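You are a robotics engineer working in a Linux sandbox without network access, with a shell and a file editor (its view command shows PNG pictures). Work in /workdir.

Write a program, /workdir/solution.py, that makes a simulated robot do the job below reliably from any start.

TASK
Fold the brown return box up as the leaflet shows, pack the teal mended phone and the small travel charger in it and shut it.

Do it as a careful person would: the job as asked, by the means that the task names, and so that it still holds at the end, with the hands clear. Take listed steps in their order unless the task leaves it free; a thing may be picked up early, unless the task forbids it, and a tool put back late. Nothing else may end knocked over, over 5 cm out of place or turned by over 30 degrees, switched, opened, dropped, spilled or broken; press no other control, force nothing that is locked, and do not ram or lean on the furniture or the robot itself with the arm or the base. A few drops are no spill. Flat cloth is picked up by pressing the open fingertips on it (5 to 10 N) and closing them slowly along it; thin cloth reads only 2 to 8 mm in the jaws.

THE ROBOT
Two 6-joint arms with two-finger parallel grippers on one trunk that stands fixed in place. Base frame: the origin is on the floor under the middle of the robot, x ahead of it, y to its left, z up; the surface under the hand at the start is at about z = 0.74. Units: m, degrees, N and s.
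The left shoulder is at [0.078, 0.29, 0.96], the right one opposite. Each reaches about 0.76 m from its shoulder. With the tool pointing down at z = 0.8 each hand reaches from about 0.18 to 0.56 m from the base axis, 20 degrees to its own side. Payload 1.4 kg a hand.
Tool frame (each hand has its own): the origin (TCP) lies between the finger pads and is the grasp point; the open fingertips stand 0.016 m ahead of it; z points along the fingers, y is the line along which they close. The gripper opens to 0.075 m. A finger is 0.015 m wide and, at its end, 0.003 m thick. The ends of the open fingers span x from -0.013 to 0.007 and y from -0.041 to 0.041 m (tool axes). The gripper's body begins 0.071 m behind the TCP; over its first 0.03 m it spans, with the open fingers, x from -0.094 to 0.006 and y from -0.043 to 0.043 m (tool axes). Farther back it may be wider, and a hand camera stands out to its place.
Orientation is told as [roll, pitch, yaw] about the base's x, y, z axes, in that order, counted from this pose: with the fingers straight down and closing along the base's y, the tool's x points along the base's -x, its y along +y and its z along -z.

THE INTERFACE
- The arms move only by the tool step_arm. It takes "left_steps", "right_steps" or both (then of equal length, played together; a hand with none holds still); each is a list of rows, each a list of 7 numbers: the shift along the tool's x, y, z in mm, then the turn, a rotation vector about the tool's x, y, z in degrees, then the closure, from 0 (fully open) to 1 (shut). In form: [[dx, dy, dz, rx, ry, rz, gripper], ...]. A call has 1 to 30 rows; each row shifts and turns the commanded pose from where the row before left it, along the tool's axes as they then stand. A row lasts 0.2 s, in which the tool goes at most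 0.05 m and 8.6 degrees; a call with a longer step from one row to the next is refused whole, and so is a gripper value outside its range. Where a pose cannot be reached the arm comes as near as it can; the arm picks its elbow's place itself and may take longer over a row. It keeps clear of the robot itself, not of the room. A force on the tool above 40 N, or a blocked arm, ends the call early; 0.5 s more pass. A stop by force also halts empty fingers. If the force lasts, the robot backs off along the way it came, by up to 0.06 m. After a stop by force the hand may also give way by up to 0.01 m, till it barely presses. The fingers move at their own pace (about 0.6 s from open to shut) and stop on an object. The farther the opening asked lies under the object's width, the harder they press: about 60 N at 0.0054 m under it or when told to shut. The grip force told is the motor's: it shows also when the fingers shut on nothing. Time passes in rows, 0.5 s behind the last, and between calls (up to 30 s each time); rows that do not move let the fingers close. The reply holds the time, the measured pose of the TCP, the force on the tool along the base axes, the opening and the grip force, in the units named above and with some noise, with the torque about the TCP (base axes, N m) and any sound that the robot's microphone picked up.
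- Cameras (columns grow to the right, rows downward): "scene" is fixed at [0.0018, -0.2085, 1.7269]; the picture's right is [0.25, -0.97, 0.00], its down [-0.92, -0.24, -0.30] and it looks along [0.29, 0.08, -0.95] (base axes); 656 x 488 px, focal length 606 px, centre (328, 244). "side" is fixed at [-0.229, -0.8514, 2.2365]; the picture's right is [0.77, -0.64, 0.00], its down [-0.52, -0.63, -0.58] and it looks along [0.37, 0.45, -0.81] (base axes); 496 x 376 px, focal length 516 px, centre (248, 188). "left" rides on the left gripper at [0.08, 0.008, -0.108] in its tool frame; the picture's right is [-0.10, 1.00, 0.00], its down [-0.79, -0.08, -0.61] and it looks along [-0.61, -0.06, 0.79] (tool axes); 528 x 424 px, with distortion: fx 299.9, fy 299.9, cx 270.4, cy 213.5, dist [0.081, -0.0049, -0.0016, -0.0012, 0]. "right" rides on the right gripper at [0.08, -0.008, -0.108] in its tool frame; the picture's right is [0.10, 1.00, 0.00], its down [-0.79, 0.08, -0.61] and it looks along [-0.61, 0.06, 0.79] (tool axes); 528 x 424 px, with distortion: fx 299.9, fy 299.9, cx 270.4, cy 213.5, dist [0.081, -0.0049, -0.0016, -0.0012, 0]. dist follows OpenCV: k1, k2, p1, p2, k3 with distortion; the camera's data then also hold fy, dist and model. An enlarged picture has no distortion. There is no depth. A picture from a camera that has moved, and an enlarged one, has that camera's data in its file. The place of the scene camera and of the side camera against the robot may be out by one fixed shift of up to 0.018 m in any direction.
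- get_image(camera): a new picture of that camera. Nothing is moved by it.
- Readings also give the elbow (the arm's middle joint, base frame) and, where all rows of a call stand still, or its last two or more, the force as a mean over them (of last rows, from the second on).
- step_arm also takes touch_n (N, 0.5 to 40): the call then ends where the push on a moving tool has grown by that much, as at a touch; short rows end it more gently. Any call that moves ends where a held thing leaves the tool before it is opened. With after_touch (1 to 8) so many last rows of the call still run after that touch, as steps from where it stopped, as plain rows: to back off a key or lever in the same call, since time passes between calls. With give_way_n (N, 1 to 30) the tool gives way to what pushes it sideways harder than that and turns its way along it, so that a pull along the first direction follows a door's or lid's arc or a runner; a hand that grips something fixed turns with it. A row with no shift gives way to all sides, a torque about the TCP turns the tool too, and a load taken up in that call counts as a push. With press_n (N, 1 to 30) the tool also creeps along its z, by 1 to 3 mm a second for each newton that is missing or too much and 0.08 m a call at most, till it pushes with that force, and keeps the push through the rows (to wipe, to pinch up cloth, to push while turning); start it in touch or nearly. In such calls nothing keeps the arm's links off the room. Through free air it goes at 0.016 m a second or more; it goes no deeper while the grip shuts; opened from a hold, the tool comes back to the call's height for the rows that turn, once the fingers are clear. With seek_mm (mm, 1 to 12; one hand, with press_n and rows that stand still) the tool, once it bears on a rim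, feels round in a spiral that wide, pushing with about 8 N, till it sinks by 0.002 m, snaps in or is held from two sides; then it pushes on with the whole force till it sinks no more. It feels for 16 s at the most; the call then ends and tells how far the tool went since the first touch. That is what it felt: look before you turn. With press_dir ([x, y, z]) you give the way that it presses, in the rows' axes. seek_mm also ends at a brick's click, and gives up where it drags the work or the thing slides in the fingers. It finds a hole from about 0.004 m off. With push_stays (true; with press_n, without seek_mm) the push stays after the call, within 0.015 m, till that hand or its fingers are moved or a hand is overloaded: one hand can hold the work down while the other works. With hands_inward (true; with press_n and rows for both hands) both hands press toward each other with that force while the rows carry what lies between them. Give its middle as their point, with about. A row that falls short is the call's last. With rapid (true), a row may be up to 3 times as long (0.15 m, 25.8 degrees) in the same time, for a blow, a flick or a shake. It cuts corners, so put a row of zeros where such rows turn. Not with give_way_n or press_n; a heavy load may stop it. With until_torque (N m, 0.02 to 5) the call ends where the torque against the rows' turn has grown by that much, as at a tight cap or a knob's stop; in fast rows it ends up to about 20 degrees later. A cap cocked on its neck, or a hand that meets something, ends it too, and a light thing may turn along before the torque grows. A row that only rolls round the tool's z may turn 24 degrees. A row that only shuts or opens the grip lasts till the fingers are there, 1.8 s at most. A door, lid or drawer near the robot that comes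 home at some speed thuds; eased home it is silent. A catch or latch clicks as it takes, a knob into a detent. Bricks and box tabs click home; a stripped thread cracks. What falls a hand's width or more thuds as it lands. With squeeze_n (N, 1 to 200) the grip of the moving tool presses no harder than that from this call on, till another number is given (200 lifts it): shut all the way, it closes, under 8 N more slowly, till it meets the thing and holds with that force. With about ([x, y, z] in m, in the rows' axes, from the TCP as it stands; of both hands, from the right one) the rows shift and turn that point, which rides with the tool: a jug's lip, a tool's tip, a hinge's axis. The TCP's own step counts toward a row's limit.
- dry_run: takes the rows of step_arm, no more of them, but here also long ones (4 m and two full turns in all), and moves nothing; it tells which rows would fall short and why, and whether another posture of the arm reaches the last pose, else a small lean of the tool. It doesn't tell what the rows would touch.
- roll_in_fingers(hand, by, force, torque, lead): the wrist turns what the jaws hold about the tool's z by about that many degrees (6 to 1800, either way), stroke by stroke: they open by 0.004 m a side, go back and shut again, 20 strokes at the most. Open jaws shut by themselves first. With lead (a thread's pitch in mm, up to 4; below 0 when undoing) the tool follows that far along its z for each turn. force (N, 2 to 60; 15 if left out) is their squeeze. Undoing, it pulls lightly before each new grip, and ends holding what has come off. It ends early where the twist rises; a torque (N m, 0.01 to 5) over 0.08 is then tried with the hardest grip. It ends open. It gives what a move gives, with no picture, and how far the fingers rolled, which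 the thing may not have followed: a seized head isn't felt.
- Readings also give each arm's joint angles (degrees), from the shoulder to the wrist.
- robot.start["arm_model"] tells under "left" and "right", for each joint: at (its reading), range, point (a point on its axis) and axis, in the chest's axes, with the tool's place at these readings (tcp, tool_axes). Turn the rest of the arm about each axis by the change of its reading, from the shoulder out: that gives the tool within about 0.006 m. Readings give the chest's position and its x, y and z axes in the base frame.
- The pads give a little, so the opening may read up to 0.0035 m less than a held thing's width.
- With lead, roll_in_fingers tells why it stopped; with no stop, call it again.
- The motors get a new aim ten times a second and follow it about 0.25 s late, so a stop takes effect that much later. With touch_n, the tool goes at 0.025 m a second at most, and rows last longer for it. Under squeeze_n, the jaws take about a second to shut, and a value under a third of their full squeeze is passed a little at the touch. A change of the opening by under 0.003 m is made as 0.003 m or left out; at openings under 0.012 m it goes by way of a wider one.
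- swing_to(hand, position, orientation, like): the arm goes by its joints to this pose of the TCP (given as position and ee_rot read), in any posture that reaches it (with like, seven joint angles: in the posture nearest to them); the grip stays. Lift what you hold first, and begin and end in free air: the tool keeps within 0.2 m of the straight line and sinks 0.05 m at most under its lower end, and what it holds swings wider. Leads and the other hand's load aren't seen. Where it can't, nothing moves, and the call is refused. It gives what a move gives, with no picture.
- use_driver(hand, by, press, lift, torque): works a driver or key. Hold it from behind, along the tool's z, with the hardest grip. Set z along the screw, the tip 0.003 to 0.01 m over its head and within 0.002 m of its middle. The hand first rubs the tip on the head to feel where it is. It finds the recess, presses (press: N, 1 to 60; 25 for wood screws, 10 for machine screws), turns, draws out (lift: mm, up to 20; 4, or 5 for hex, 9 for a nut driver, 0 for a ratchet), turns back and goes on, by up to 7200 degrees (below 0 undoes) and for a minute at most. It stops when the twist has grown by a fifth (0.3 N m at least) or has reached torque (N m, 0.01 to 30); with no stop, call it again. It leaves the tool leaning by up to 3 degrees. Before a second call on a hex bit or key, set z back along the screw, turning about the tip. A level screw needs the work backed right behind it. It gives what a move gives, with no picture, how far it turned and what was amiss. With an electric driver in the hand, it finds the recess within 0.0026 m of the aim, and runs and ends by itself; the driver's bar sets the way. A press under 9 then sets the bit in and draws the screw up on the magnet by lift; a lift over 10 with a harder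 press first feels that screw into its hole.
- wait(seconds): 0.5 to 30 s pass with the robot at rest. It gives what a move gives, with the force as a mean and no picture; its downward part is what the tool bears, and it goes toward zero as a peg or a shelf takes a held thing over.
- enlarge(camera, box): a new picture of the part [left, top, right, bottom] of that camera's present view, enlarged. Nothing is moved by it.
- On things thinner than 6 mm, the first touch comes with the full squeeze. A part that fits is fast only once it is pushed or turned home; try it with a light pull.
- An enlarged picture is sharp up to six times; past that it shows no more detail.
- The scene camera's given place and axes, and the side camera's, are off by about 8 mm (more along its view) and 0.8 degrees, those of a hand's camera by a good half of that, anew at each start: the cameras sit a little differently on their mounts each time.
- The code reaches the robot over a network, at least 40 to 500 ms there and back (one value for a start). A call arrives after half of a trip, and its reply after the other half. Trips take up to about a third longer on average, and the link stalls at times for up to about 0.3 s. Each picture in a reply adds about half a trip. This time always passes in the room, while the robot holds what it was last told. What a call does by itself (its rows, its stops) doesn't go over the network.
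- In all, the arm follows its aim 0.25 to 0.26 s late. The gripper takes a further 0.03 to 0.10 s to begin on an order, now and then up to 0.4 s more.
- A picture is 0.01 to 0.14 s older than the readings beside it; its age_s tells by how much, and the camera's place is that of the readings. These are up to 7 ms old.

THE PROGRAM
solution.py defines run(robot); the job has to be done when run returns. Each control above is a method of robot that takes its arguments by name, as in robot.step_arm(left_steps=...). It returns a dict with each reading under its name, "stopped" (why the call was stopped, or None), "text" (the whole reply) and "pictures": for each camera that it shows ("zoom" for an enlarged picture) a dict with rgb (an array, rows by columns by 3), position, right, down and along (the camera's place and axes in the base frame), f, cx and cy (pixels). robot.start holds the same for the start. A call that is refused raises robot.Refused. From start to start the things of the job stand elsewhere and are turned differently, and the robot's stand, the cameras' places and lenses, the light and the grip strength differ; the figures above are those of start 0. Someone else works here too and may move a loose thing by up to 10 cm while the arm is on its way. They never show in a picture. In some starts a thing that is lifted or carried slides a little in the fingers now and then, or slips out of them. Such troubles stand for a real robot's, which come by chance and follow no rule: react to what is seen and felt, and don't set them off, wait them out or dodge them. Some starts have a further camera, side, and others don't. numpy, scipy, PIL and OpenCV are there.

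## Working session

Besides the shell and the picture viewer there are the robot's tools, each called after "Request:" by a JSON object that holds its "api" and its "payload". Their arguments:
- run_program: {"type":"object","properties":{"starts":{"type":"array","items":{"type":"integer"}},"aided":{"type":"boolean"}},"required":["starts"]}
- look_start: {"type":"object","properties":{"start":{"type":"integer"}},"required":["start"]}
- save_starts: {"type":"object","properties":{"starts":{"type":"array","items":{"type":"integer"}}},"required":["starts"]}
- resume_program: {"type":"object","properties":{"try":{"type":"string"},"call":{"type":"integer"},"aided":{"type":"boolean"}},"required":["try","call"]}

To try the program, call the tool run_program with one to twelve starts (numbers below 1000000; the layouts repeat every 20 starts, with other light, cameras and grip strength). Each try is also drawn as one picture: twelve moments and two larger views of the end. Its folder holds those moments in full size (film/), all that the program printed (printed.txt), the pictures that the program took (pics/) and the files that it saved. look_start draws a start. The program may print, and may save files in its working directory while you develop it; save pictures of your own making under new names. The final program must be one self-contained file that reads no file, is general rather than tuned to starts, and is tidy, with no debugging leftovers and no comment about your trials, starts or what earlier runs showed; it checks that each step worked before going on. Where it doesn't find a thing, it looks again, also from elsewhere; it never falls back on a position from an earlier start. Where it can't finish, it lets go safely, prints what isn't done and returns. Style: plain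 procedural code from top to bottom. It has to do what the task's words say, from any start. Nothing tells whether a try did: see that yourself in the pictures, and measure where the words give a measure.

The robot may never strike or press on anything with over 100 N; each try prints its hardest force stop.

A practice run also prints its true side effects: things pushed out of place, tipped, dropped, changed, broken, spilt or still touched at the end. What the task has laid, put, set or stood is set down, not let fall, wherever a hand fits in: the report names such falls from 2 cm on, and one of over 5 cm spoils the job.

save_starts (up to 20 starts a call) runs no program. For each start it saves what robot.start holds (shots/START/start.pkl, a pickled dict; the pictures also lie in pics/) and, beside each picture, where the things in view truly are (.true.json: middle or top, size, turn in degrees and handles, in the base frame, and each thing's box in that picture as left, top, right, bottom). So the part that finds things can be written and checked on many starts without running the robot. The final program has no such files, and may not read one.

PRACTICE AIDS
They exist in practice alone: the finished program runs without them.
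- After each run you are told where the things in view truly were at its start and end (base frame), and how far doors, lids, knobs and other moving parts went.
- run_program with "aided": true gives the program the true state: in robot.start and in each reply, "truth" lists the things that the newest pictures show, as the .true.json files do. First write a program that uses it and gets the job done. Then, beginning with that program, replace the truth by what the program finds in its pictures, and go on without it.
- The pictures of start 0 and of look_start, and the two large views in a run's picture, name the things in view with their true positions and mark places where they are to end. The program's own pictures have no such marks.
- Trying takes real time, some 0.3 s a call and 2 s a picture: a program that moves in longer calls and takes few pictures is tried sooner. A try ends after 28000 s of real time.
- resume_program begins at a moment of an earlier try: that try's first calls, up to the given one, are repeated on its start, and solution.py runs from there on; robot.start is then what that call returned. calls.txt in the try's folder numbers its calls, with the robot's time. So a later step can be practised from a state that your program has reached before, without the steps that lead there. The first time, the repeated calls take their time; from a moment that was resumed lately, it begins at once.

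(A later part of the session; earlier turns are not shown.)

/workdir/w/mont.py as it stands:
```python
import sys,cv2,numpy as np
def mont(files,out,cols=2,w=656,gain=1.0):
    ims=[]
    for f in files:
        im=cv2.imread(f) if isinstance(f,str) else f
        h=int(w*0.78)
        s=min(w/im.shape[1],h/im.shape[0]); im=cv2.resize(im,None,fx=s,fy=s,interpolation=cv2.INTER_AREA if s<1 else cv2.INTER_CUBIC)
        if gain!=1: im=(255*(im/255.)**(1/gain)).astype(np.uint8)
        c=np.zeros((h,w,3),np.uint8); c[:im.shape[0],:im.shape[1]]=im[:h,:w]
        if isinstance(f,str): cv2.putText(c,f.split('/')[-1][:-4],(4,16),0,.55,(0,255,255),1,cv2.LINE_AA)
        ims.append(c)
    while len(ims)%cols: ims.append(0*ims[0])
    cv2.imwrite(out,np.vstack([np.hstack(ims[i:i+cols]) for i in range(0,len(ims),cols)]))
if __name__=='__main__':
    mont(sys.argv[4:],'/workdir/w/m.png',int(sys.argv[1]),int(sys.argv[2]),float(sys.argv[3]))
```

```bash
cd /workdir/runs/178_start98/pics && python3 ../../../w/mont.py 4 400 1.2 485_zoom.png 529_zoom.png 530_zoom.png 531_zoom.png 534_left.png 538_zoom.png 539_zoom.png 542_right.png && cp ../../../w/m.png ../../../w/m1.png; cd ../../178_start1008/pics && python3 ../../../w/mont.py 4 400 1.2 768_zoom.png 778_right.png 786_right.png 803_zoom.png 811_right.png 819_right.png 841_zoom.png 853_right.png 860_right.png 870_zoom.png 881_right.png 887_right.png 903_zoom.png 915_right.png ../../178_start92/pics/868_zoom.png ../../178_start92/pics/869_zoom.png
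```

```text
(no output)
```

View /workdir/w/m1.png

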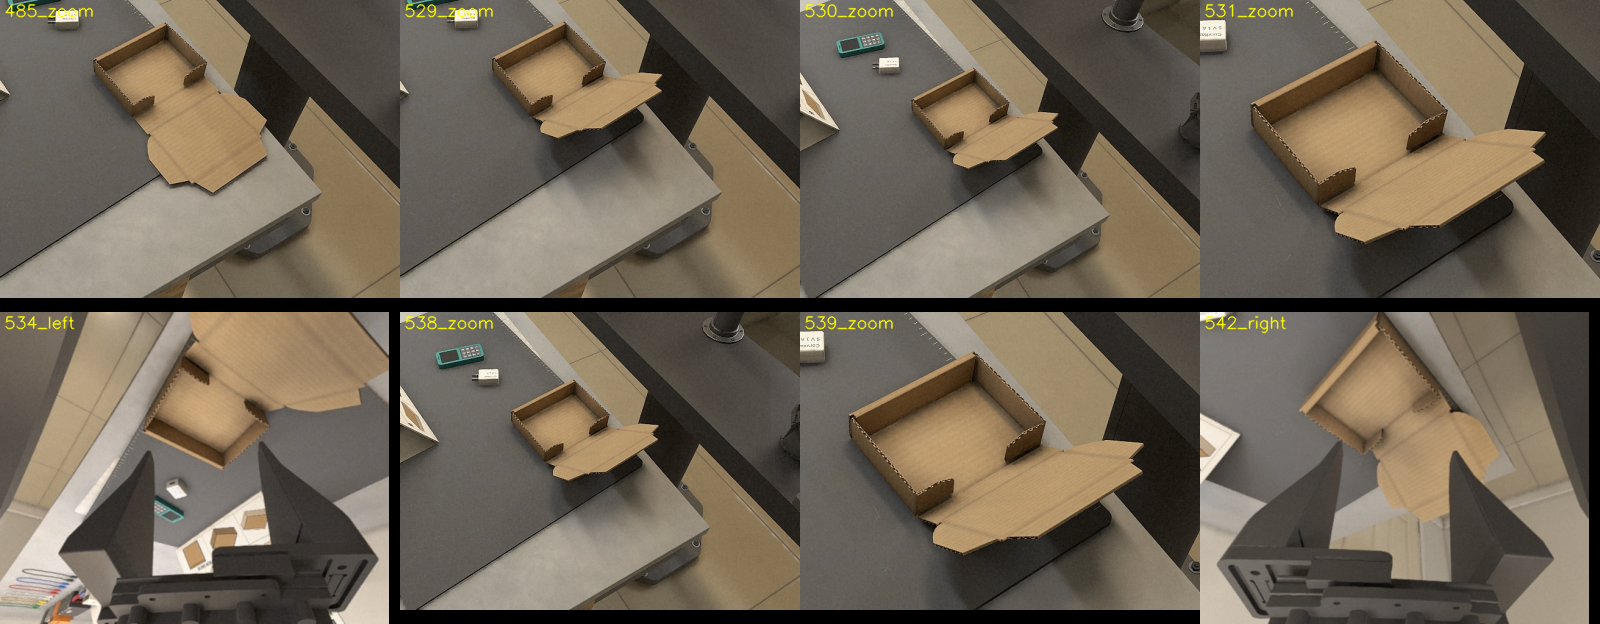

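View /workdir/w/m.png

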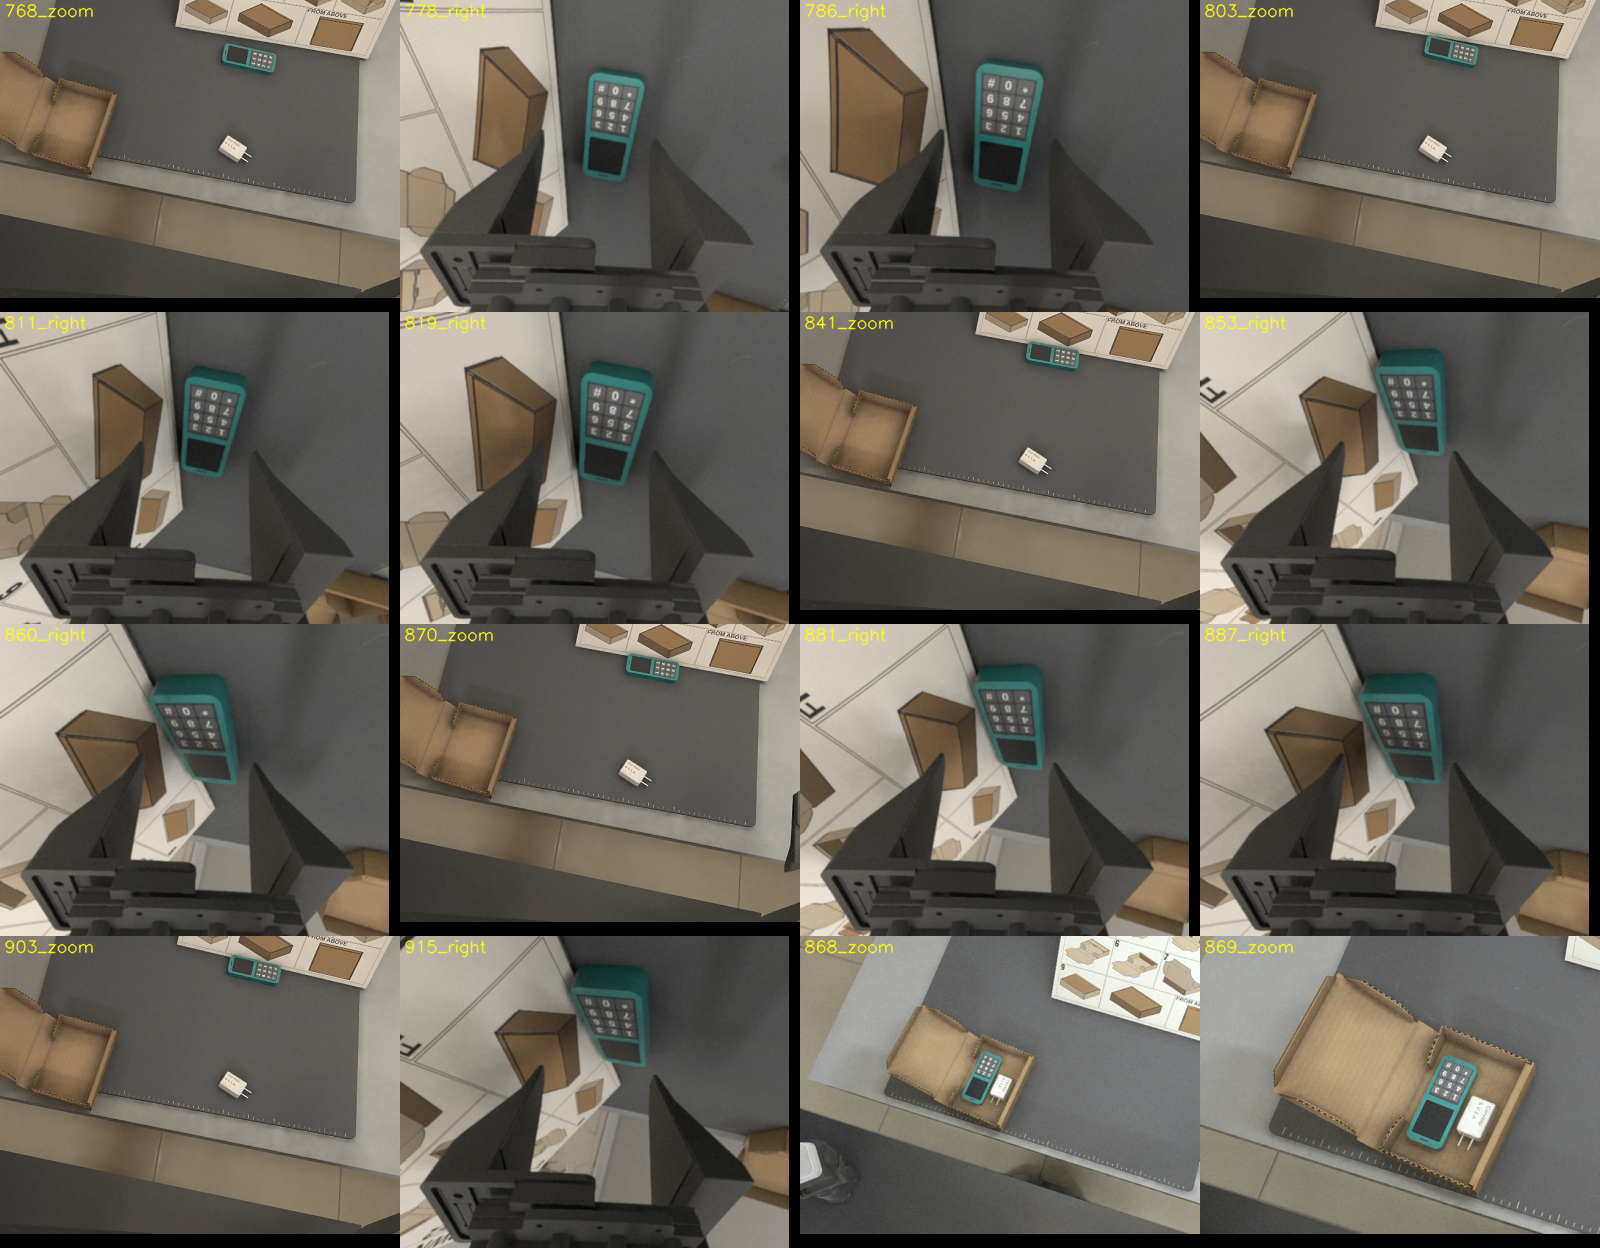

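```bash
cd /workdir && wc -l src/*.py && ls runs | tail -20 && cat mk.sh
```

```text
   419 src/a_core.py
   394 src/b_see.py
    43 src/c_box.py
   163 src/c_fit.py
   274 src/d_move.py
   232 src/dev.py
    77 src/e_cal.py
   466 src/f_fold.py
    13 src/full.py
   161 src/g_lid.py
   190 src/h_things.py
   132 src/i_run.py
    24 src/x.py
    30 src/x_things.py
  2618 total
177_start84
177_start85
177_start86
177_start87
177_start88
177_start89
177_start90
177_start93
178_start1003
178_start1005
178_start1008
178_start1013
178_start91
178_start92
178_start94
178_start95
178_start96
178_start97
178_start98
178_start99
#!/bin/bash
# ./mk.sh final | ./mk.sh (dev build, whole job) | ./mk.sh x.py (dev build with another run)
cd /workdir/src
if [ "$1" = final ]; then
  cat a_core.py b_see.py c_box.py c_fit.py d_move.py e_cal.py f_fold.py g_lid.py h_things.py i_run.py | grep -v '  # dev$' > ../solution.py
else
  cat a_core.py b_see.py c_box.py c_fit.py d_move.py e_cal.py f_fold.py g_lid.py h_things.py dev.py i_run.py "$@" > ../solution.py
fi
python3 -m py_compile ../solution.py && python3 ../w/undef.py ../solution.py
```

```bash
cd /workdir && cat src/c_fit.py
```

```text
# ---------------------------------------------------------------- seeing the box as it is folded

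def mirrored(half):
    return half + [(-u, v) for u, v in half[::-1]]


PANELS = {"base": mirrored([(81.5, -61.6), (81.5, 61.6)]), "front": mirrored([(83.3, -100.7), (83.3, -61.6)]),
          "top": mirrored([(79, -107.7), (79, -100.7)]), "inner": mirrored([(60.5, -148.3), (75.8, -145.3), (78.7, -107.7)]),
          "back": mirrored([(82, 61.6), (82, 100.5)]), "lid": mirrored([(78.3, 100.5), (78.3, 213.6)]),
          "flap": mirrored([(72.3, 213.6), (60.5, 245.3)])}
for side, s in SIDES.items():
    for part, shape in {"side": [(81.5, -59), (121, -59), (121, 59), (81.5, 59)],
                        "front ear": [(84.8, -109.3), (109.3, -109.3), (119, -89.5), (119, -58.1), (84.8, -58.1)],
                        "back ear": [(85, 58.1), (119, 58.1), (119, 85), (109, 105), (85, 105)],
                        "wing": [(77, 107), (88.3, 111.3), (99, 123), (108.4, 141), (108.4, 195.5), (77, 208.5)]}.items():
        PANELS[f"{side} {part}"] = [(s * u, v) for u, v in shape[::s]]
CORNERS = np.array([shape + shape[-1:] * (6 - len(shape)) for shape in PANELS.values()]) / 1000
SLABS = np.concatenate([np.pad(CORNERS, ((0, 0), (0, 0), (0, 1)), constant_values=z) for z in (-CARD / 2, CARD / 2)], 1)
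OUTWARD = (np.roll(CORNERS, -1, 1) - CORNERS)[..., ::-1] * (1, -1)
HINGES = {name: (flat_crease(name), inv(flat_crease(name))) for name in CREASES}


def ribbon_samples():
    """Points on the cut edges that show the card's flutes, with their normals and their panels' numbers."""
    samples = [(i, point, normal) for i, name in enumerate(PANELS) if " " in name
               for point, normal in zip(*edge_samples(np.array(PANELS[name]) / 1000, 0.003, 0.015)) if normal[0] * np.sign(point[0]) > 0.8]
    owners, points, normals = map(np.array, zip(*samples))
    return owners, np.c_[points, 0 * owners], np.c_[normals, 0 * owners]


RIBBON_PANELS, RIBBON_POINTS, RIBBON_NORMALS = ribbon_samples()


def panel_moves(state):
    moves = {"base": lying(state["x"] / 1000, state["y"] / 1000, state["yaw"] * DEG)}
    for name, (parent, _, _) in CREASES.items():
        moves[name] = moves[parent] @ HINGES[name][0] @ frame(ry(-state[name] * DEG)) @ HINGES[name][1]
    return np.array([moves[name] for name in PANELS])


def slab_corners(moves):
    return SLABS @ moves[:, :3, :3].transpose(0, 2, 1) + moves[:, None, :3, 3]


def silhouette(picture, moves):
    mask = np.zeros(picture["rgb"].shape[:2], np.uint8)
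    for spots in np.int32(np.clip(project(picture, slab_corners(moves)), -4000, 4000) * 16):
        cv2.fillConvexPoly(mask, cv2.convexHull(spots), 1, shift=4)
    return mask


def ribbons(picture, moves):
    """Where the cut edges fall in the picture, and how squarely each shows; 0 where a panel hides it."""
    R, eye = moves[:, :3, :3], picture["pose"][:3, 3]
    X = np.einsum("nij,nj->ni", R[RIBBON_PANELS], RIBBON_POINTS) + moves[RIBBON_PANELS, :3, 3]
    facing = np.einsum("nij,nj->ni", R[RIBBON_PANELS], RIBBON_NORMALS) @ unit(eye - X[0])
    start, end = (X - moves[:, None, :3, 3]) @ R, (eye - moves[:, None, :3, 3]) @ R
    share = start[..., 2:] / (start[..., 2:] - end[..., 2:])
    hits = (start + share * (end - start))[..., :2]
    inside = (hits @ OUTWARD.transpose(0, 2, 1) <= (CORNERS * OUTWARD).sum(2)[:, None]).all(2)
    covered = (inside & (share[..., 0] > 1e-4) & (share[..., 0] < 1)).any(0)
    return project(picture, X), np.clip(1.6 * facing - 0.4, 0, 1) * ~covered


def covered_by(picture, shapes):
    mask = np.zeros(picture["rgb"].shape[:2], np.uint8)
    for shape in shapes:
        cv2.fillConvexPoly(mask, cv2.convexHull(np.int32(np.clip(project(picture, shape), -9000, 9000))), 1)
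    return mask > 0


def read_card(picture):
    """Add to a picture its grain (mm per pixel), and how much each pixel looks like card and like a cut edge."""
    grain = 1000 * norm(picture["pose"][:3, 3] - S["box"][:3, 3]) / picture["f"]
    warm = warmth(picture)
    grey = np.percentile(warm[~picture["hidden"]], 25)
    brown = np.percentile(warm[~picture["hidden"]], 97)
    card = np.clip((warm - (grey + 0.6 * (brown - grey))) / (0.15 * (brown - grey)), -1, 1)
    body = covered_by(picture, [] if "hand" in picture else BODY)
    card = np.where(body & (card < 0), 0.3 * card, card) * ~picture["hidden"]
    light = cv2.GaussianBlur(np.log(picture["rgb"][..., 0].astype(np.float32) + 8), (0, 0), 0.55 / grain)
    slope_x, slope_y = (cv2.Sobel(light, -1, *order, scale=1 / (8 * grain)) for order in ((1, 0), (0, 1)))
    a, b, c = (cv2.GaussianBlur(part, (0, 0), 1.3 / grain) for part in (slope_x ** 2, slope_x * slope_y, slope_y ** 2))
    flutes = np.sqrt(np.maximum((a + c) / 2 - np.hypot((a - c) / 2, b), 0))
    flutes *= cv2.dilate(np.uint8(card > 0), np.ones((int(6 / grain) | 1,) * 2, np.uint8))
    flutes = np.minimum(flutes / max(np.percentile(flutes[flutes > 0], 98.5), 0.04), 1.3)
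    picture.update(grain=grain, card=np.float32(card), flutes=np.float32(flutes), unsure=picture["hidden"] | body)
    return picture


def agreement(pictures, state):
    """How well the box in this state explains the pictures, in square millimetres."""
    moves, total = panel_moves(state), 0.0
    for picture in pictures:
        mask = silhouette(picture, moves)
        spots, facing = ribbons(picture, moves)
        total += cv2.mean(picture["card"], mask)[0] * cv2.countNonZero(mask) * picture["grain"] ** 2
        total += 24 * facing @ np.nan_to_num(sample(picture["flutes"], spots[None])[0] - 0.25)
    return total


def shift_roughly(picture, state, turns):
    """The best place for the box's silhouette anywhere in the picture, turned by one of these angles."""
    step = max(1, round(3 / picture["grain"]))
    card = cv2.blur(picture["card"], (step, step))[::step, ::step]
    size = [2 * n for n in card.shape]
    spectrum, best = np.fft.rfft2(card, size), (-np.inf,)
    for turn in turns:
        mask = silhouette(picture, panel_moves({**state, "yaw": state["yaw"] + turn}))[::step, ::step]
        scores = np.fft.irfft2(spectrum * np.fft.rfft2(mask, size).conj(), size)
        best = max(best, (scores.max(), turn, np.unravel_index(scores.argmax(), size)))
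    shift = step * ((np.array(best[2]) + card.shape) % size - card.shape)[::-1]
    middle = np.array([state["x"], state["y"], 1000 * BOARD_Z + 15]) / 1000
    slopes = project(picture, middle + np.eye(3)[:2] / 1000) - project(picture, middle)
    dx, dy = np.linalg.solve(slopes.T, shift)
    return {**state, "x": state["x"] + dx, "y": state["y"] + dy, "yaw": state["yaw"] + best[1]}


def fit_state(pictures, state, groups):
    """Search each group of creases through all their angles, and polish the pose and all angles in smaller and smaller steps."""
    expected = dict(state)
    searched = {name for group in groups for name in group}
    free = [name for name in CREASES if name in searched or state[name] > 15 and name not in S["caught"]]

    def merit(state):
        return agreement(pictures, state) - sum(min(abs(state[name] - expected[name]), 20) * (1.5 if name in searched else 3) for name in free)

    def polish(state, steps):
        best = merit(state)
        for step in steps:
            for name in ["x", "y", "yaw"] + free:
                for sense in (1, -1):
                    while True:
                        trial = {**state, name: state[name] + sense * step * {"x": 1, "y": 1, "yaw": 0.5}.get(name, 2)}
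                        score = merit(trial)
                        if score <= best or name in CREASES and not 0 <= trial[name] < 125:
                            break
                        state, best = trial, score
        return state

    state = polish(state, (2, 1))
    for group in groups:
        grid = itertools.product(range(0, 116, 3 * len(group) + len(group) // 3 * 5), repeat=len(group))
        state = max([state] + [{**state, **dict(zip(group, angles))} for angles in grid], key=merit)
    return polish(state, (2, 1, 1, 0.5, 0.5, 0.25))


def outline_match(picture, state):
    """The share of the box's outline that has card just inside and none just outside, and the share that is in view.
    The floor, which shows past the board's near edge, may be as brown as the card."""
    floor = covered_by(picture, [carry(S["edge"], corners((-400, 1000 * S["near"] - 400), (-700, 300), (0,)))])
    mask = silhouette(picture, panel_moves(state))
    inside, outside = (cv2.distanceTransform(m, cv2.DIST_L2, 3) * picture["grain"] for m in (mask, 1 - mask))
    rim, ring = (inside > 3) & (inside < 5.5), (outside > 3) & (outside < 5.5) & ~floor
    seen = ~picture["unsure"]
    wrong = (rim & seen & (picture["card"] < 0)).sum() + (ring & seen & (picture["card"] > 0)).sum()
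    return 1 - 2 * wrong / (((rim | ring) & seen).sum() + 1), ((rim | ring) & seen).sum() / ((rim | ring).sum() + 1)


def box_state():
    return {**S["angles"], "x": S["box"][0, 3] * 1000, "y": S["box"][1, 3] * 1000, "yaw": yaw_of(S["box"]) / DEG}
```

```bash
cd /workdir && cat src/a_core.py
```

```text
"""Fold the return box as the leaflet shows, pack the phone and the charger in it, and shut it."""
import itertools
import re

import cv2
import numpy as np
from scipy.optimize import least_squares
from scipy.spatial.transform import Rotation

HANDS = ("left", "right")
DEG = np.pi / 180
UP = np.array([0.0, 0.0, 1.0])
BOARD_Z = 0.746          # the top of the work board; the calibration ties both arms to this plane
CARD = 0.0028            # thickness of the card

S = {}                   # all that the program has learnt so far


class GiveUp(Exception):
    """One try at a step has failed."""


class Unfinished(Exception):
    """The job cannot be finished."""


# ---------------------------------------------------------------- poses

def rx(a):
    c, s = np.cos(a), np.sin(a)
    return np.array([[1, 0, 0], [0, c, -s], [0, s, c]])


def ry(a):
    c, s = np.cos(a), np.sin(a)
    return np.array([[c, 0, s], [0, 1, 0], [-s, 0, c]])


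def rz(a):
    c, s = np.cos(a), np.sin(a)
    return np.array([[c, -s, 0], [s, c, 0], [0, 0, 1]])


def rot(v):
    return cv2.Rodrigues(np.asarray(v, float))[0]


def rotvec(R):
    return Rotation.from_matrix(R).as_rotvec()


def frame(R=np.eye(3), p=(0, 0, 0)):
    T = np.eye(4)
    T[:3, :3] = R
    T[:3, 3] = p
    return T


def inv(T):
    return frame(T[:3, :3].T, -T[:3, :3].T @ T[:3, 3])


def nudge(x):
    return frame(rot(x[3:]), x[:3])


def carry(T, X):
    return np.asarray(X) @ T[:3, :3].T + T[:3, 3]


def shifted(T, d):
    return frame(T[:3, :3], T[:3, 3] + d)


def unit(v):
    return np.asarray(v, float) / np.linalg.norm(v)


def norm(v):
    return float(np.linalg.norm(v))


def yaw_of(T):
    return np.arctan2(T[1, 0], T[0, 0])


def between(A, B, t):
    return frame(A[:3, :3] @ rot(t * rotvec(A[:3, :3].T @ B[:3, :3])), A[:3, 3] + t * (B[:3, 3] - A[:3, 3]))


def tool(fingers, camera_side):
    """Tool axes with the fingers along one direction and the hand camera toward another."""
    z = unit(fingers)
    x = unit(np.asarray(camera_side, float) - z * (z @ camera_side))
    return np.stack([x, np.cross(z, x), z], 1)


def toward(heading):
    return np.array([np.cos(heading * DEG), np.sin(heading * DEG), 0.0])


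def leaning(heading, tilt, camera_heading):
    """Tool axes of a hand whose top leans toward one heading and whose camera stands toward another (degrees)."""
    return rot(np.cross(UP, toward(heading)) * tilt * DEG) @ tool(-UP, toward(camera_heading))


# ---------------------------------------------------------------- the arms

ARM_FOOT = {"left": np.array([0.06, 0.3, 0.96]), "right": np.array([0.06, -0.3, 0.96])}
SHOULDER, UPPER_ARM, FOREARM, FOREARM_BEND, WRIST = 0.02, 0.264, 0.2522, 13.76 * DEG, 0.074
TCP = np.array([0.044, 0, 0.1663])                       # from the wrist's middle, tool axes
TIP = frame(p=(0, 0, 0.016))                             # the fingertips, from the TCP
POINT_DOWN = np.diag([-1.0, 1.0, -1.0])
LOWEST = np.array([-120, -30, 22, -86, -84, -115]) * DEG
HIGHEST = np.array([120, 110, 165, 86, 84, 115]) * DEG
STIFFNESS = np.array([80, 80, 80, 10, 10, 10.0])         # N m / rad
FRICTION = np.array([0.31, 0.3, 0.5, 0.51, 0.58, 0.6]) * DEG             # how far a joint trails its aim,
FRICTION_BY_LOAD = np.array([0, 0.083, 0.043, 0.32, 0.75, 0]) * DEG      # and how much farther for each N m of weight
WEIGHTS = np.array([14.7, 9.8, 4.9, 8.8])                # N, at the elbow, the wrist's two joints and the hand
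BACKLASH = np.array([0.18, 0.07, 0.05, 0.0, 0.07, 0.1]) * DEG


def links(hand, q):
    """Shoulder, elbow, the wrist's two joints and the TCP's pose at the joint angles q."""
    A = rz(q[0])
    shoulder = ARM_FOOT[hand] + A[:, 0] * SHOULDER
    elbow = shoulder + A @ ry(q[1])[:, 2] * UPPER_ARM
    pitch = elbow + A @ ry(q[1] + q[2] - FOREARM_BEND)[:, 2] * FOREARM
    B = A @ ry(q[1] + q[2] + q[3])
    wrist = pitch + B[:, 2] * WRIST
    R = B @ rx(q[4]) @ rz(q[5])
    return shoulder, elbow, pitch, wrist, frame(R, wrist + R @ TCP)


def forward(hand, q):
    return links(hand, q)[4]


def inverse(hand, T):
    W = T[:3, 3] - T[:3, :3] @ TCP - ARM_FOOT[hand]
    turn = np.arctan2(W[1], W[0])
    W, R = rz(-turn) @ W, rz(-turn) @ T[:3, :3]
    pitch = np.arctan2(R[0, 2], R[2, 2]) % (2 * np.pi)
    M = ry(-pitch) @ R
    x, z = W[0] - SHOULDER - WRIST * np.sin(pitch), W[2] - WRIST * np.cos(pitch)
    bend = np.arccos(np.clip((x * x + z * z - UPPER_ARM ** 2 - FOREARM ** 2) / (2 * UPPER_ARM * FOREARM), -1, 1))
    lift = np.arctan2(x, z) - np.arctan2(FOREARM * np.sin(bend), UPPER_ARM + FOREARM * np.cos(bend))
    bend += FOREARM_BEND
    return np.array([turn, lift, bend, pitch - lift - bend, np.arctan2(-M[1, 2], M[2, 2]), np.arctan2(-M[0, 1], M[0, 0])])


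def foot_error(hand, fix):
    foot = frame(p=ARM_FOOT[hand])
    return foot @ nudge(fix[6:12]) @ inv(foot)


def true_tip(hand, q, side=0.0, fix=None):
    """Where the fingertips truly are at these motor angles; side tells where each joint sits in its play."""
    fix = S[hand]["fix"] if fix is None else fix
    return foot_error(hand, fix) @ forward(hand, q + fix[:6] - BACKLASH * side) @ TIP


def joints_for(hand, T):
    fix = S[hand]["fix"]
    return inverse(hand, inv(foot_error(hand, fix)) @ T @ inv(TIP)) - fix[:6]


def joints_in_range(hand, T):
    """Joint angles for this pose; where the arm is too short or the wrist too bent, the hand tilts about its fingertips."""
    q = joints_for(hand, T)
    axis = rz(q[0])[:, 1]
    for tilt in np.arange(0.5, 40, 0.5):
        if q[2] > LOWEST[2] - DEG and q[3] < HIGHEST[3] + DEG:
            break
        q = joints_for(hand, frame(rot(-axis * tilt * DEG) @ T[:3, :3], T[:3, 3]))
    return np.clip(q, LOWEST - DEG, HIGHEST + DEG)


def camera_room(T):
    """How far the hand camera stays from the robot's shelf at this pose."""
    x, _, z = carry(T, (0.08, 0, -0.124))
    return max(x - 0.19, z - 0.9)


def joint_slack(hand, T):
    """How far, in degrees, the nearest joint stays from its end at this pose."""
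    q = joints_for(hand, T)
    return min((q - LOWEST).min(), (HIGHEST - q).min()) / DEG


def slack(hand, T):
    """The joints' slack, or less where the camera has little room; 2 mm of that count as a degree."""
    return min(joint_slack(hand, T), camera_room(T) / 0.002)


def play_side(hand):
    return np.tanh((S[hand]["aim"] - S[hand]["q"]) / (0.2 * DEG))


def tip(hand):
    return true_tip(hand, S[hand]["q"], play_side(hand))


def give(hand, q, force, point=None):
    """How far the soft joints give when the hand pushes with this force at this point (the fingertips if None)."""
    T = true_tip(hand, q)
    own = np.zeros(3) if point is None else carry(inv(T), point)
    return np.array([carry(true_tip(hand, q + e * 1e-5), own) - carry(T, own) for e in np.eye(6)]) @ force / 1e-5 / STIFFNESS


def friction(hand, q):
    def energy(q):
        _, elbow, pitch, wrist, T = links(hand, q)
        return WEIGHTS @ (elbow[2], pitch[2], wrist[2], carry(T, (-0.04, 0, -0.1))[2])

    return FRICTION + FRICTION_BY_LOAD * np.abs(np.array([energy(q + e * 1e-4) for e in np.eye(6)]) - energy(q)) / 1e-4


def read_pose(reply, hand):
    R = Rotation.from_euler("xyz", reply[hand + "_ee_rot"], degrees=True).as_matrix() @ POINT_DOWN
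    return frame(R, reply[hand + "_position"])


def note(reply):
    S["reply"] = reply
    S["clicks"] += "".join(re.findall(r"heard:.*", reply["text"])).count("click")
    for hand in HANDS:
        S[hand]["q"] = inverse(hand, read_pose(reply, hand))
        S[hand]["width"] = reply[hand + "_width"]


def swing(hand, T):
    """A free move to an absolute pose, after which the arm's aim is known exactly."""
    q = joints_for(hand, T)
    pose = forward(hand, q)
    angles = Rotation.from_matrix(pose[:3, :3] @ POINT_DOWN).as_euler("xyz", degrees=True)
    note(S["robot"].swing_to(hand=hand, position=pose[:3, 3].tolist(), orientation=angles.tolist()))
    S[hand].update(aim=q, goal=T, astray=False, load=np.zeros(6))


def rows_between(hand, a, b, parts, grip):
    poses = [forward(hand, q) for q in np.linspace(a, b, parts + 1)]
    steps = [inv(A) @ B for A, B in zip(poses, poses[1:])]
    return [[*(D[:3, 3] * 1000).tolist(), *(rotvec(D[:3, :3]) / DEG).tolist(), float(grip)] for D in steps]


def short_rows(text):
    """The numbers of the rows that a reply names as out of reach."""
    return [int(n) for rows in re.findall(r"(?:fall short|as far as the arm can): row ([\d, ]+)", text) for n in rows.split(",")]


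def send(aims, grips=None, **options):
    """Play lists of joint aims, one row each, or more where a row would be too long.
    Any stop ends the try, except where card slides out from between fingers that are not shut."""
    count = max(len(a) for a in aims.values())
    done = 0
    while done < count:
        rows, owner = {hand: [] for hand in aims}, []
        for i in range(done, count):
            ends = {hand: np.clip(a[min(i, len(a) - 1)], LOWEST - DEG, HIGHEST + DEG) for hand, a in aims.items()}
            steps = [inv(forward(hand, S[hand]["aim"])) @ forward(hand, q) for hand, q in ends.items()]
            parts = int(max(max(norm(D[:3, 3]) / 0.045, norm(rotvec(D[:3, :3])) / (7.8 * DEG)) for D in steps)) + 1
            if owner and len(owner) + parts > 30:
                break
            for hand, q in ends.items():
                if grips and hand in grips:
                    S[hand]["grip"] = grips[hand][min(i, len(grips[hand]) - 1)]
                rows[hand] += rows_between(hand, S[hand]["aim"], q, parts, S[hand]["grip"])
                S[hand]["aim"] = q
            owner += [i] * parts
        was = {h: S[h]["q"] for h in HANDS}  # dev
        reply = S["robot"].step_arm(**{hand + "_steps": r for hand, r in rows.items()}, **options)
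        note(reply)
        log(aims, was)  # dev
        done = owner[-1] + 1
        if reply["stopped"]:
            print("STOP", where(), reply["stopped"][11:70])  # dev
            others = {hand: [S[hand]["aim"]] * 3 for hand in HANDS if hand not in aims and S[hand]["load"].any()}
            for hand in HANDS:
                S[hand].update(aim=S[hand]["q"], astray=True)
            if "left the tool" not in reply["stopped"] or any(S[hand]["grip"] == 1 and f"({hand}" in reply["stopped"] for hand in aims):
                for hand in HANDS:
                    S[hand]["load"] = np.zeros(6)
                raise GiveUp(reply["stopped"])
            if others:
                send(others)
            done = owner[min(int(re.search(r"row (\d+)", reply["stopped"])[1]), len(owner)) - 1]
        elif short_rows(reply["text"]):
            print("SHORT", where(), [l[:5] + re.sub("the arm would|short by| degrees", "", l[58:]) for l in reply["text"].splitlines() if "reach" in l])  # dev
            for hand in aims:
                S[hand].update(aim=S[hand]["q"] + S[hand]["load"], astray=True)
            if max(map(float, re.findall(r"short by ([\d.]+) m", reply["text"])), default=1) > 0.012:
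                raise GiveUp("a hand could not get to its place")


def aims_along(hand, poses, pushes=None, leeway=0.046):
    """Joint aims that lead the soft, rubbing joints through these poses; pushes lists a force and its point for each.
    A push is cut down where the aim would lie so far off that the arm counts as blocked."""
    arm = S[hand]
    side = np.clip((arm["aim"] - arm["q"] - arm["load"]) / friction(hand, arm["q"]), -1, 1)
    last, aims = arm["q"], []
    for i, T in enumerate(poses):
        q = joints_in_range(hand, T)
        force, point = pushes[i] if pushes else (np.zeros(3), None)
        load = give(hand, q, force, point)
        side = np.clip(side + (q - last) / (0.12 * DEG), -1, 1)
        lead = (friction(hand, q) + BACKLASH) * side
        while norm((forward(hand, q + lead + load) - forward(hand, q))[:3, 3]) > min(leeway + 0.0046 * norm(force), 0.124):
            force, load = 0.97 * force, 0.97 * load
        aims.append(q + lead + load)
        arm["load"] = load
        last = q
    arm["goal"] = poses[-1]
    return aims


def downward(forces):
    return [(-UP * force, None) for force in forces]


def line(A, B, pace=0.02):
    turn = norm(rotvec(A[:3, :3].T @ B[:3, :3]))
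    n = int(max(norm(B[:3, 3] - A[:3, 3]) / pace, turn / (7 * DEG))) + 1
    return [between(A, B, (i + 1) / n) for i in range(n)]


def route(hand, stations, pace=0.02):
    poses, last = [], tip(hand)
    for T in stations:
        poses += line(last, T, pace)
        last = T
    return poses


def follow(hand, poses, pushes=None, grip=None, rest=0, leeway=0.046):
    aims = aims_along(hand, poses, pushes, leeway)
    send({hand: aims + aims[-1:] * rest}, None if grip is None else {hand: np.atleast_1d(grip)})


def press_on(hand, poses, pushes):
    """Build up a strong push; a stretched arm that then counts as blocked pushes less."""
    try:
        follow(hand, poses, pushes, rest=2, leeway=0.07)
    except GiveUp:
        follow(hand, poses[-6:], pushes[-6:], rest=2)


def track(hand, poses, pushes, piece=3, most=7.0, grips=None, behind=1.0, extra=np.zeros(6)):
    """Follow a path against a load: after every few rows, what the joints lag behind is added to their aims, and returned.
    Where the fingertips are farther behind than is allowed, the path waits for them."""
    arm = S[hand]
    aims = aims_along(hand, poses, pushes)
    limit = np.abs([give(hand, arm["q"], most * e) for e in np.eye(3)]).max(0) + 0.5 * DEG
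    for i in range(0, len(poses), piece):
        part = aims[i:i + piece]
        T = poses[i + len(part) - 1]
        for gain in (0.7, 1, 1, 1, 1):
            send({hand: [a + extra for a in part]}, None if grips is None else {hand: grips[i:i + piece][-len(part):]})
            extra = np.clip(extra + gain * (joints_in_range(hand, T) + BACKLASH * play_side(hand) - arm["q"]), -limit, limit)
            if S.get("trace") == "polar" and "H" in S: polar(hand, S["H"], str(np.int32(np.round((tip(hand) - T)[:3, 3] @ S["H"][:3, :3] * 1000))))  # dev
            elif S.get("trace") in HANDS: trace(hand, T)  # dev
            if norm((T - tip(hand))[:3, 3]) < behind:
                break
            part = part[-1:]
    arm["load"] = arm["load"] + extra
    return extra


def ease_off(hand, poses):
    """Follow these poses while the push that the hand has built up fades away."""
    load = S[hand]["load"]
    aims = aims_along(hand, poses)
    send({hand: [a + load * share for a, share in zip(aims, np.linspace(1, 0, len(aims) + 1)[1:])]})


def settle(hand, T=None, within=0.0012):
    """Correct the aim until the fingertips rest at T."""
    arm = S[hand]
    T = arm["goal"] = arm["goal"] if T is None else T
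    for allowed in (0.035, 0.018, 0.012):
        off = (tip(hand) - T)[:3, 3]
        if norm(off) < within:
            return True
        if norm(np.r_[off[:2], max(off[2], 0.4 * off[2])]) > allowed:
            peek("blocked", hand); print("off", where(), (tip(hand) - T)[:3, 3] * 1000, arm["q"] / DEG, (arm["aim"] - arm["q"]) / DEG, (joints_for(hand, T) - arm["q"]) / DEG, allowed)  # dev
            raise GiveUp(f"something is in the way of the {hand} hand")
        error = joints_in_range(hand, T) + BACKLASH * play_side(hand) - arm["q"]
        lead = (arm["aim"] - arm["q"] - arm["load"]) * np.sign(error)
        lead = np.sign(error) * np.maximum(lead, 0.75 * friction(hand, arm["q"]))
        off = np.abs(error) > np.array([0.06, 0.07, 0.08, 0.15, 0.15, 0.5]) * DEG
        rest = 0.5 * (arm["aim"] - arm["q"] - arm["load"])
        send({hand: [arm["q"] + arm["load"] + np.where(off, lead + error, rest)]})
    return norm(tip(hand)[:3, 3] - T[:3, 3]) < within


def go(hand, *stations, pace=0.03, grip=None, within=None):
    follow(hand, route(hand, stations, pace), grip=grip, rest=3 if within else 0)
    if within:
        settle(hand, within=within)


def closure(width):
    return float(np.clip(1 - width / 0.075, 0, 1))


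def set_grip(hand, closure, rows=3, **options):
    send({hand: [S[hand]["aim"]] * rows}, {hand: [closure]}, **options)


def begin(robot):
    S.clear()
    S.update(robot=robot, clicks=0, scene_fix=np.zeros(6), calibrated=False, missed=np.zeros(2))
    S.update(spells=[], scene_views=[], errors=np.zeros(42), angles=dict.fromkeys(CREASES, 0.0), touched=[], caught=set())
    for hand in HANDS:
        S[hand] = dict(fix=FIX_GUESS.copy(), grip=0.0, load=np.zeros(6), astray=True, views=[], apexes=[])
    note(robot.start)
    for hand in HANDS:
        S[hand]["aim"] = S[hand]["q"]
        S[hand]["mount"] = inv(read_pose(robot.start, hand) @ TIP) @ camera_frame(robot.start["pictures"][hand])
```

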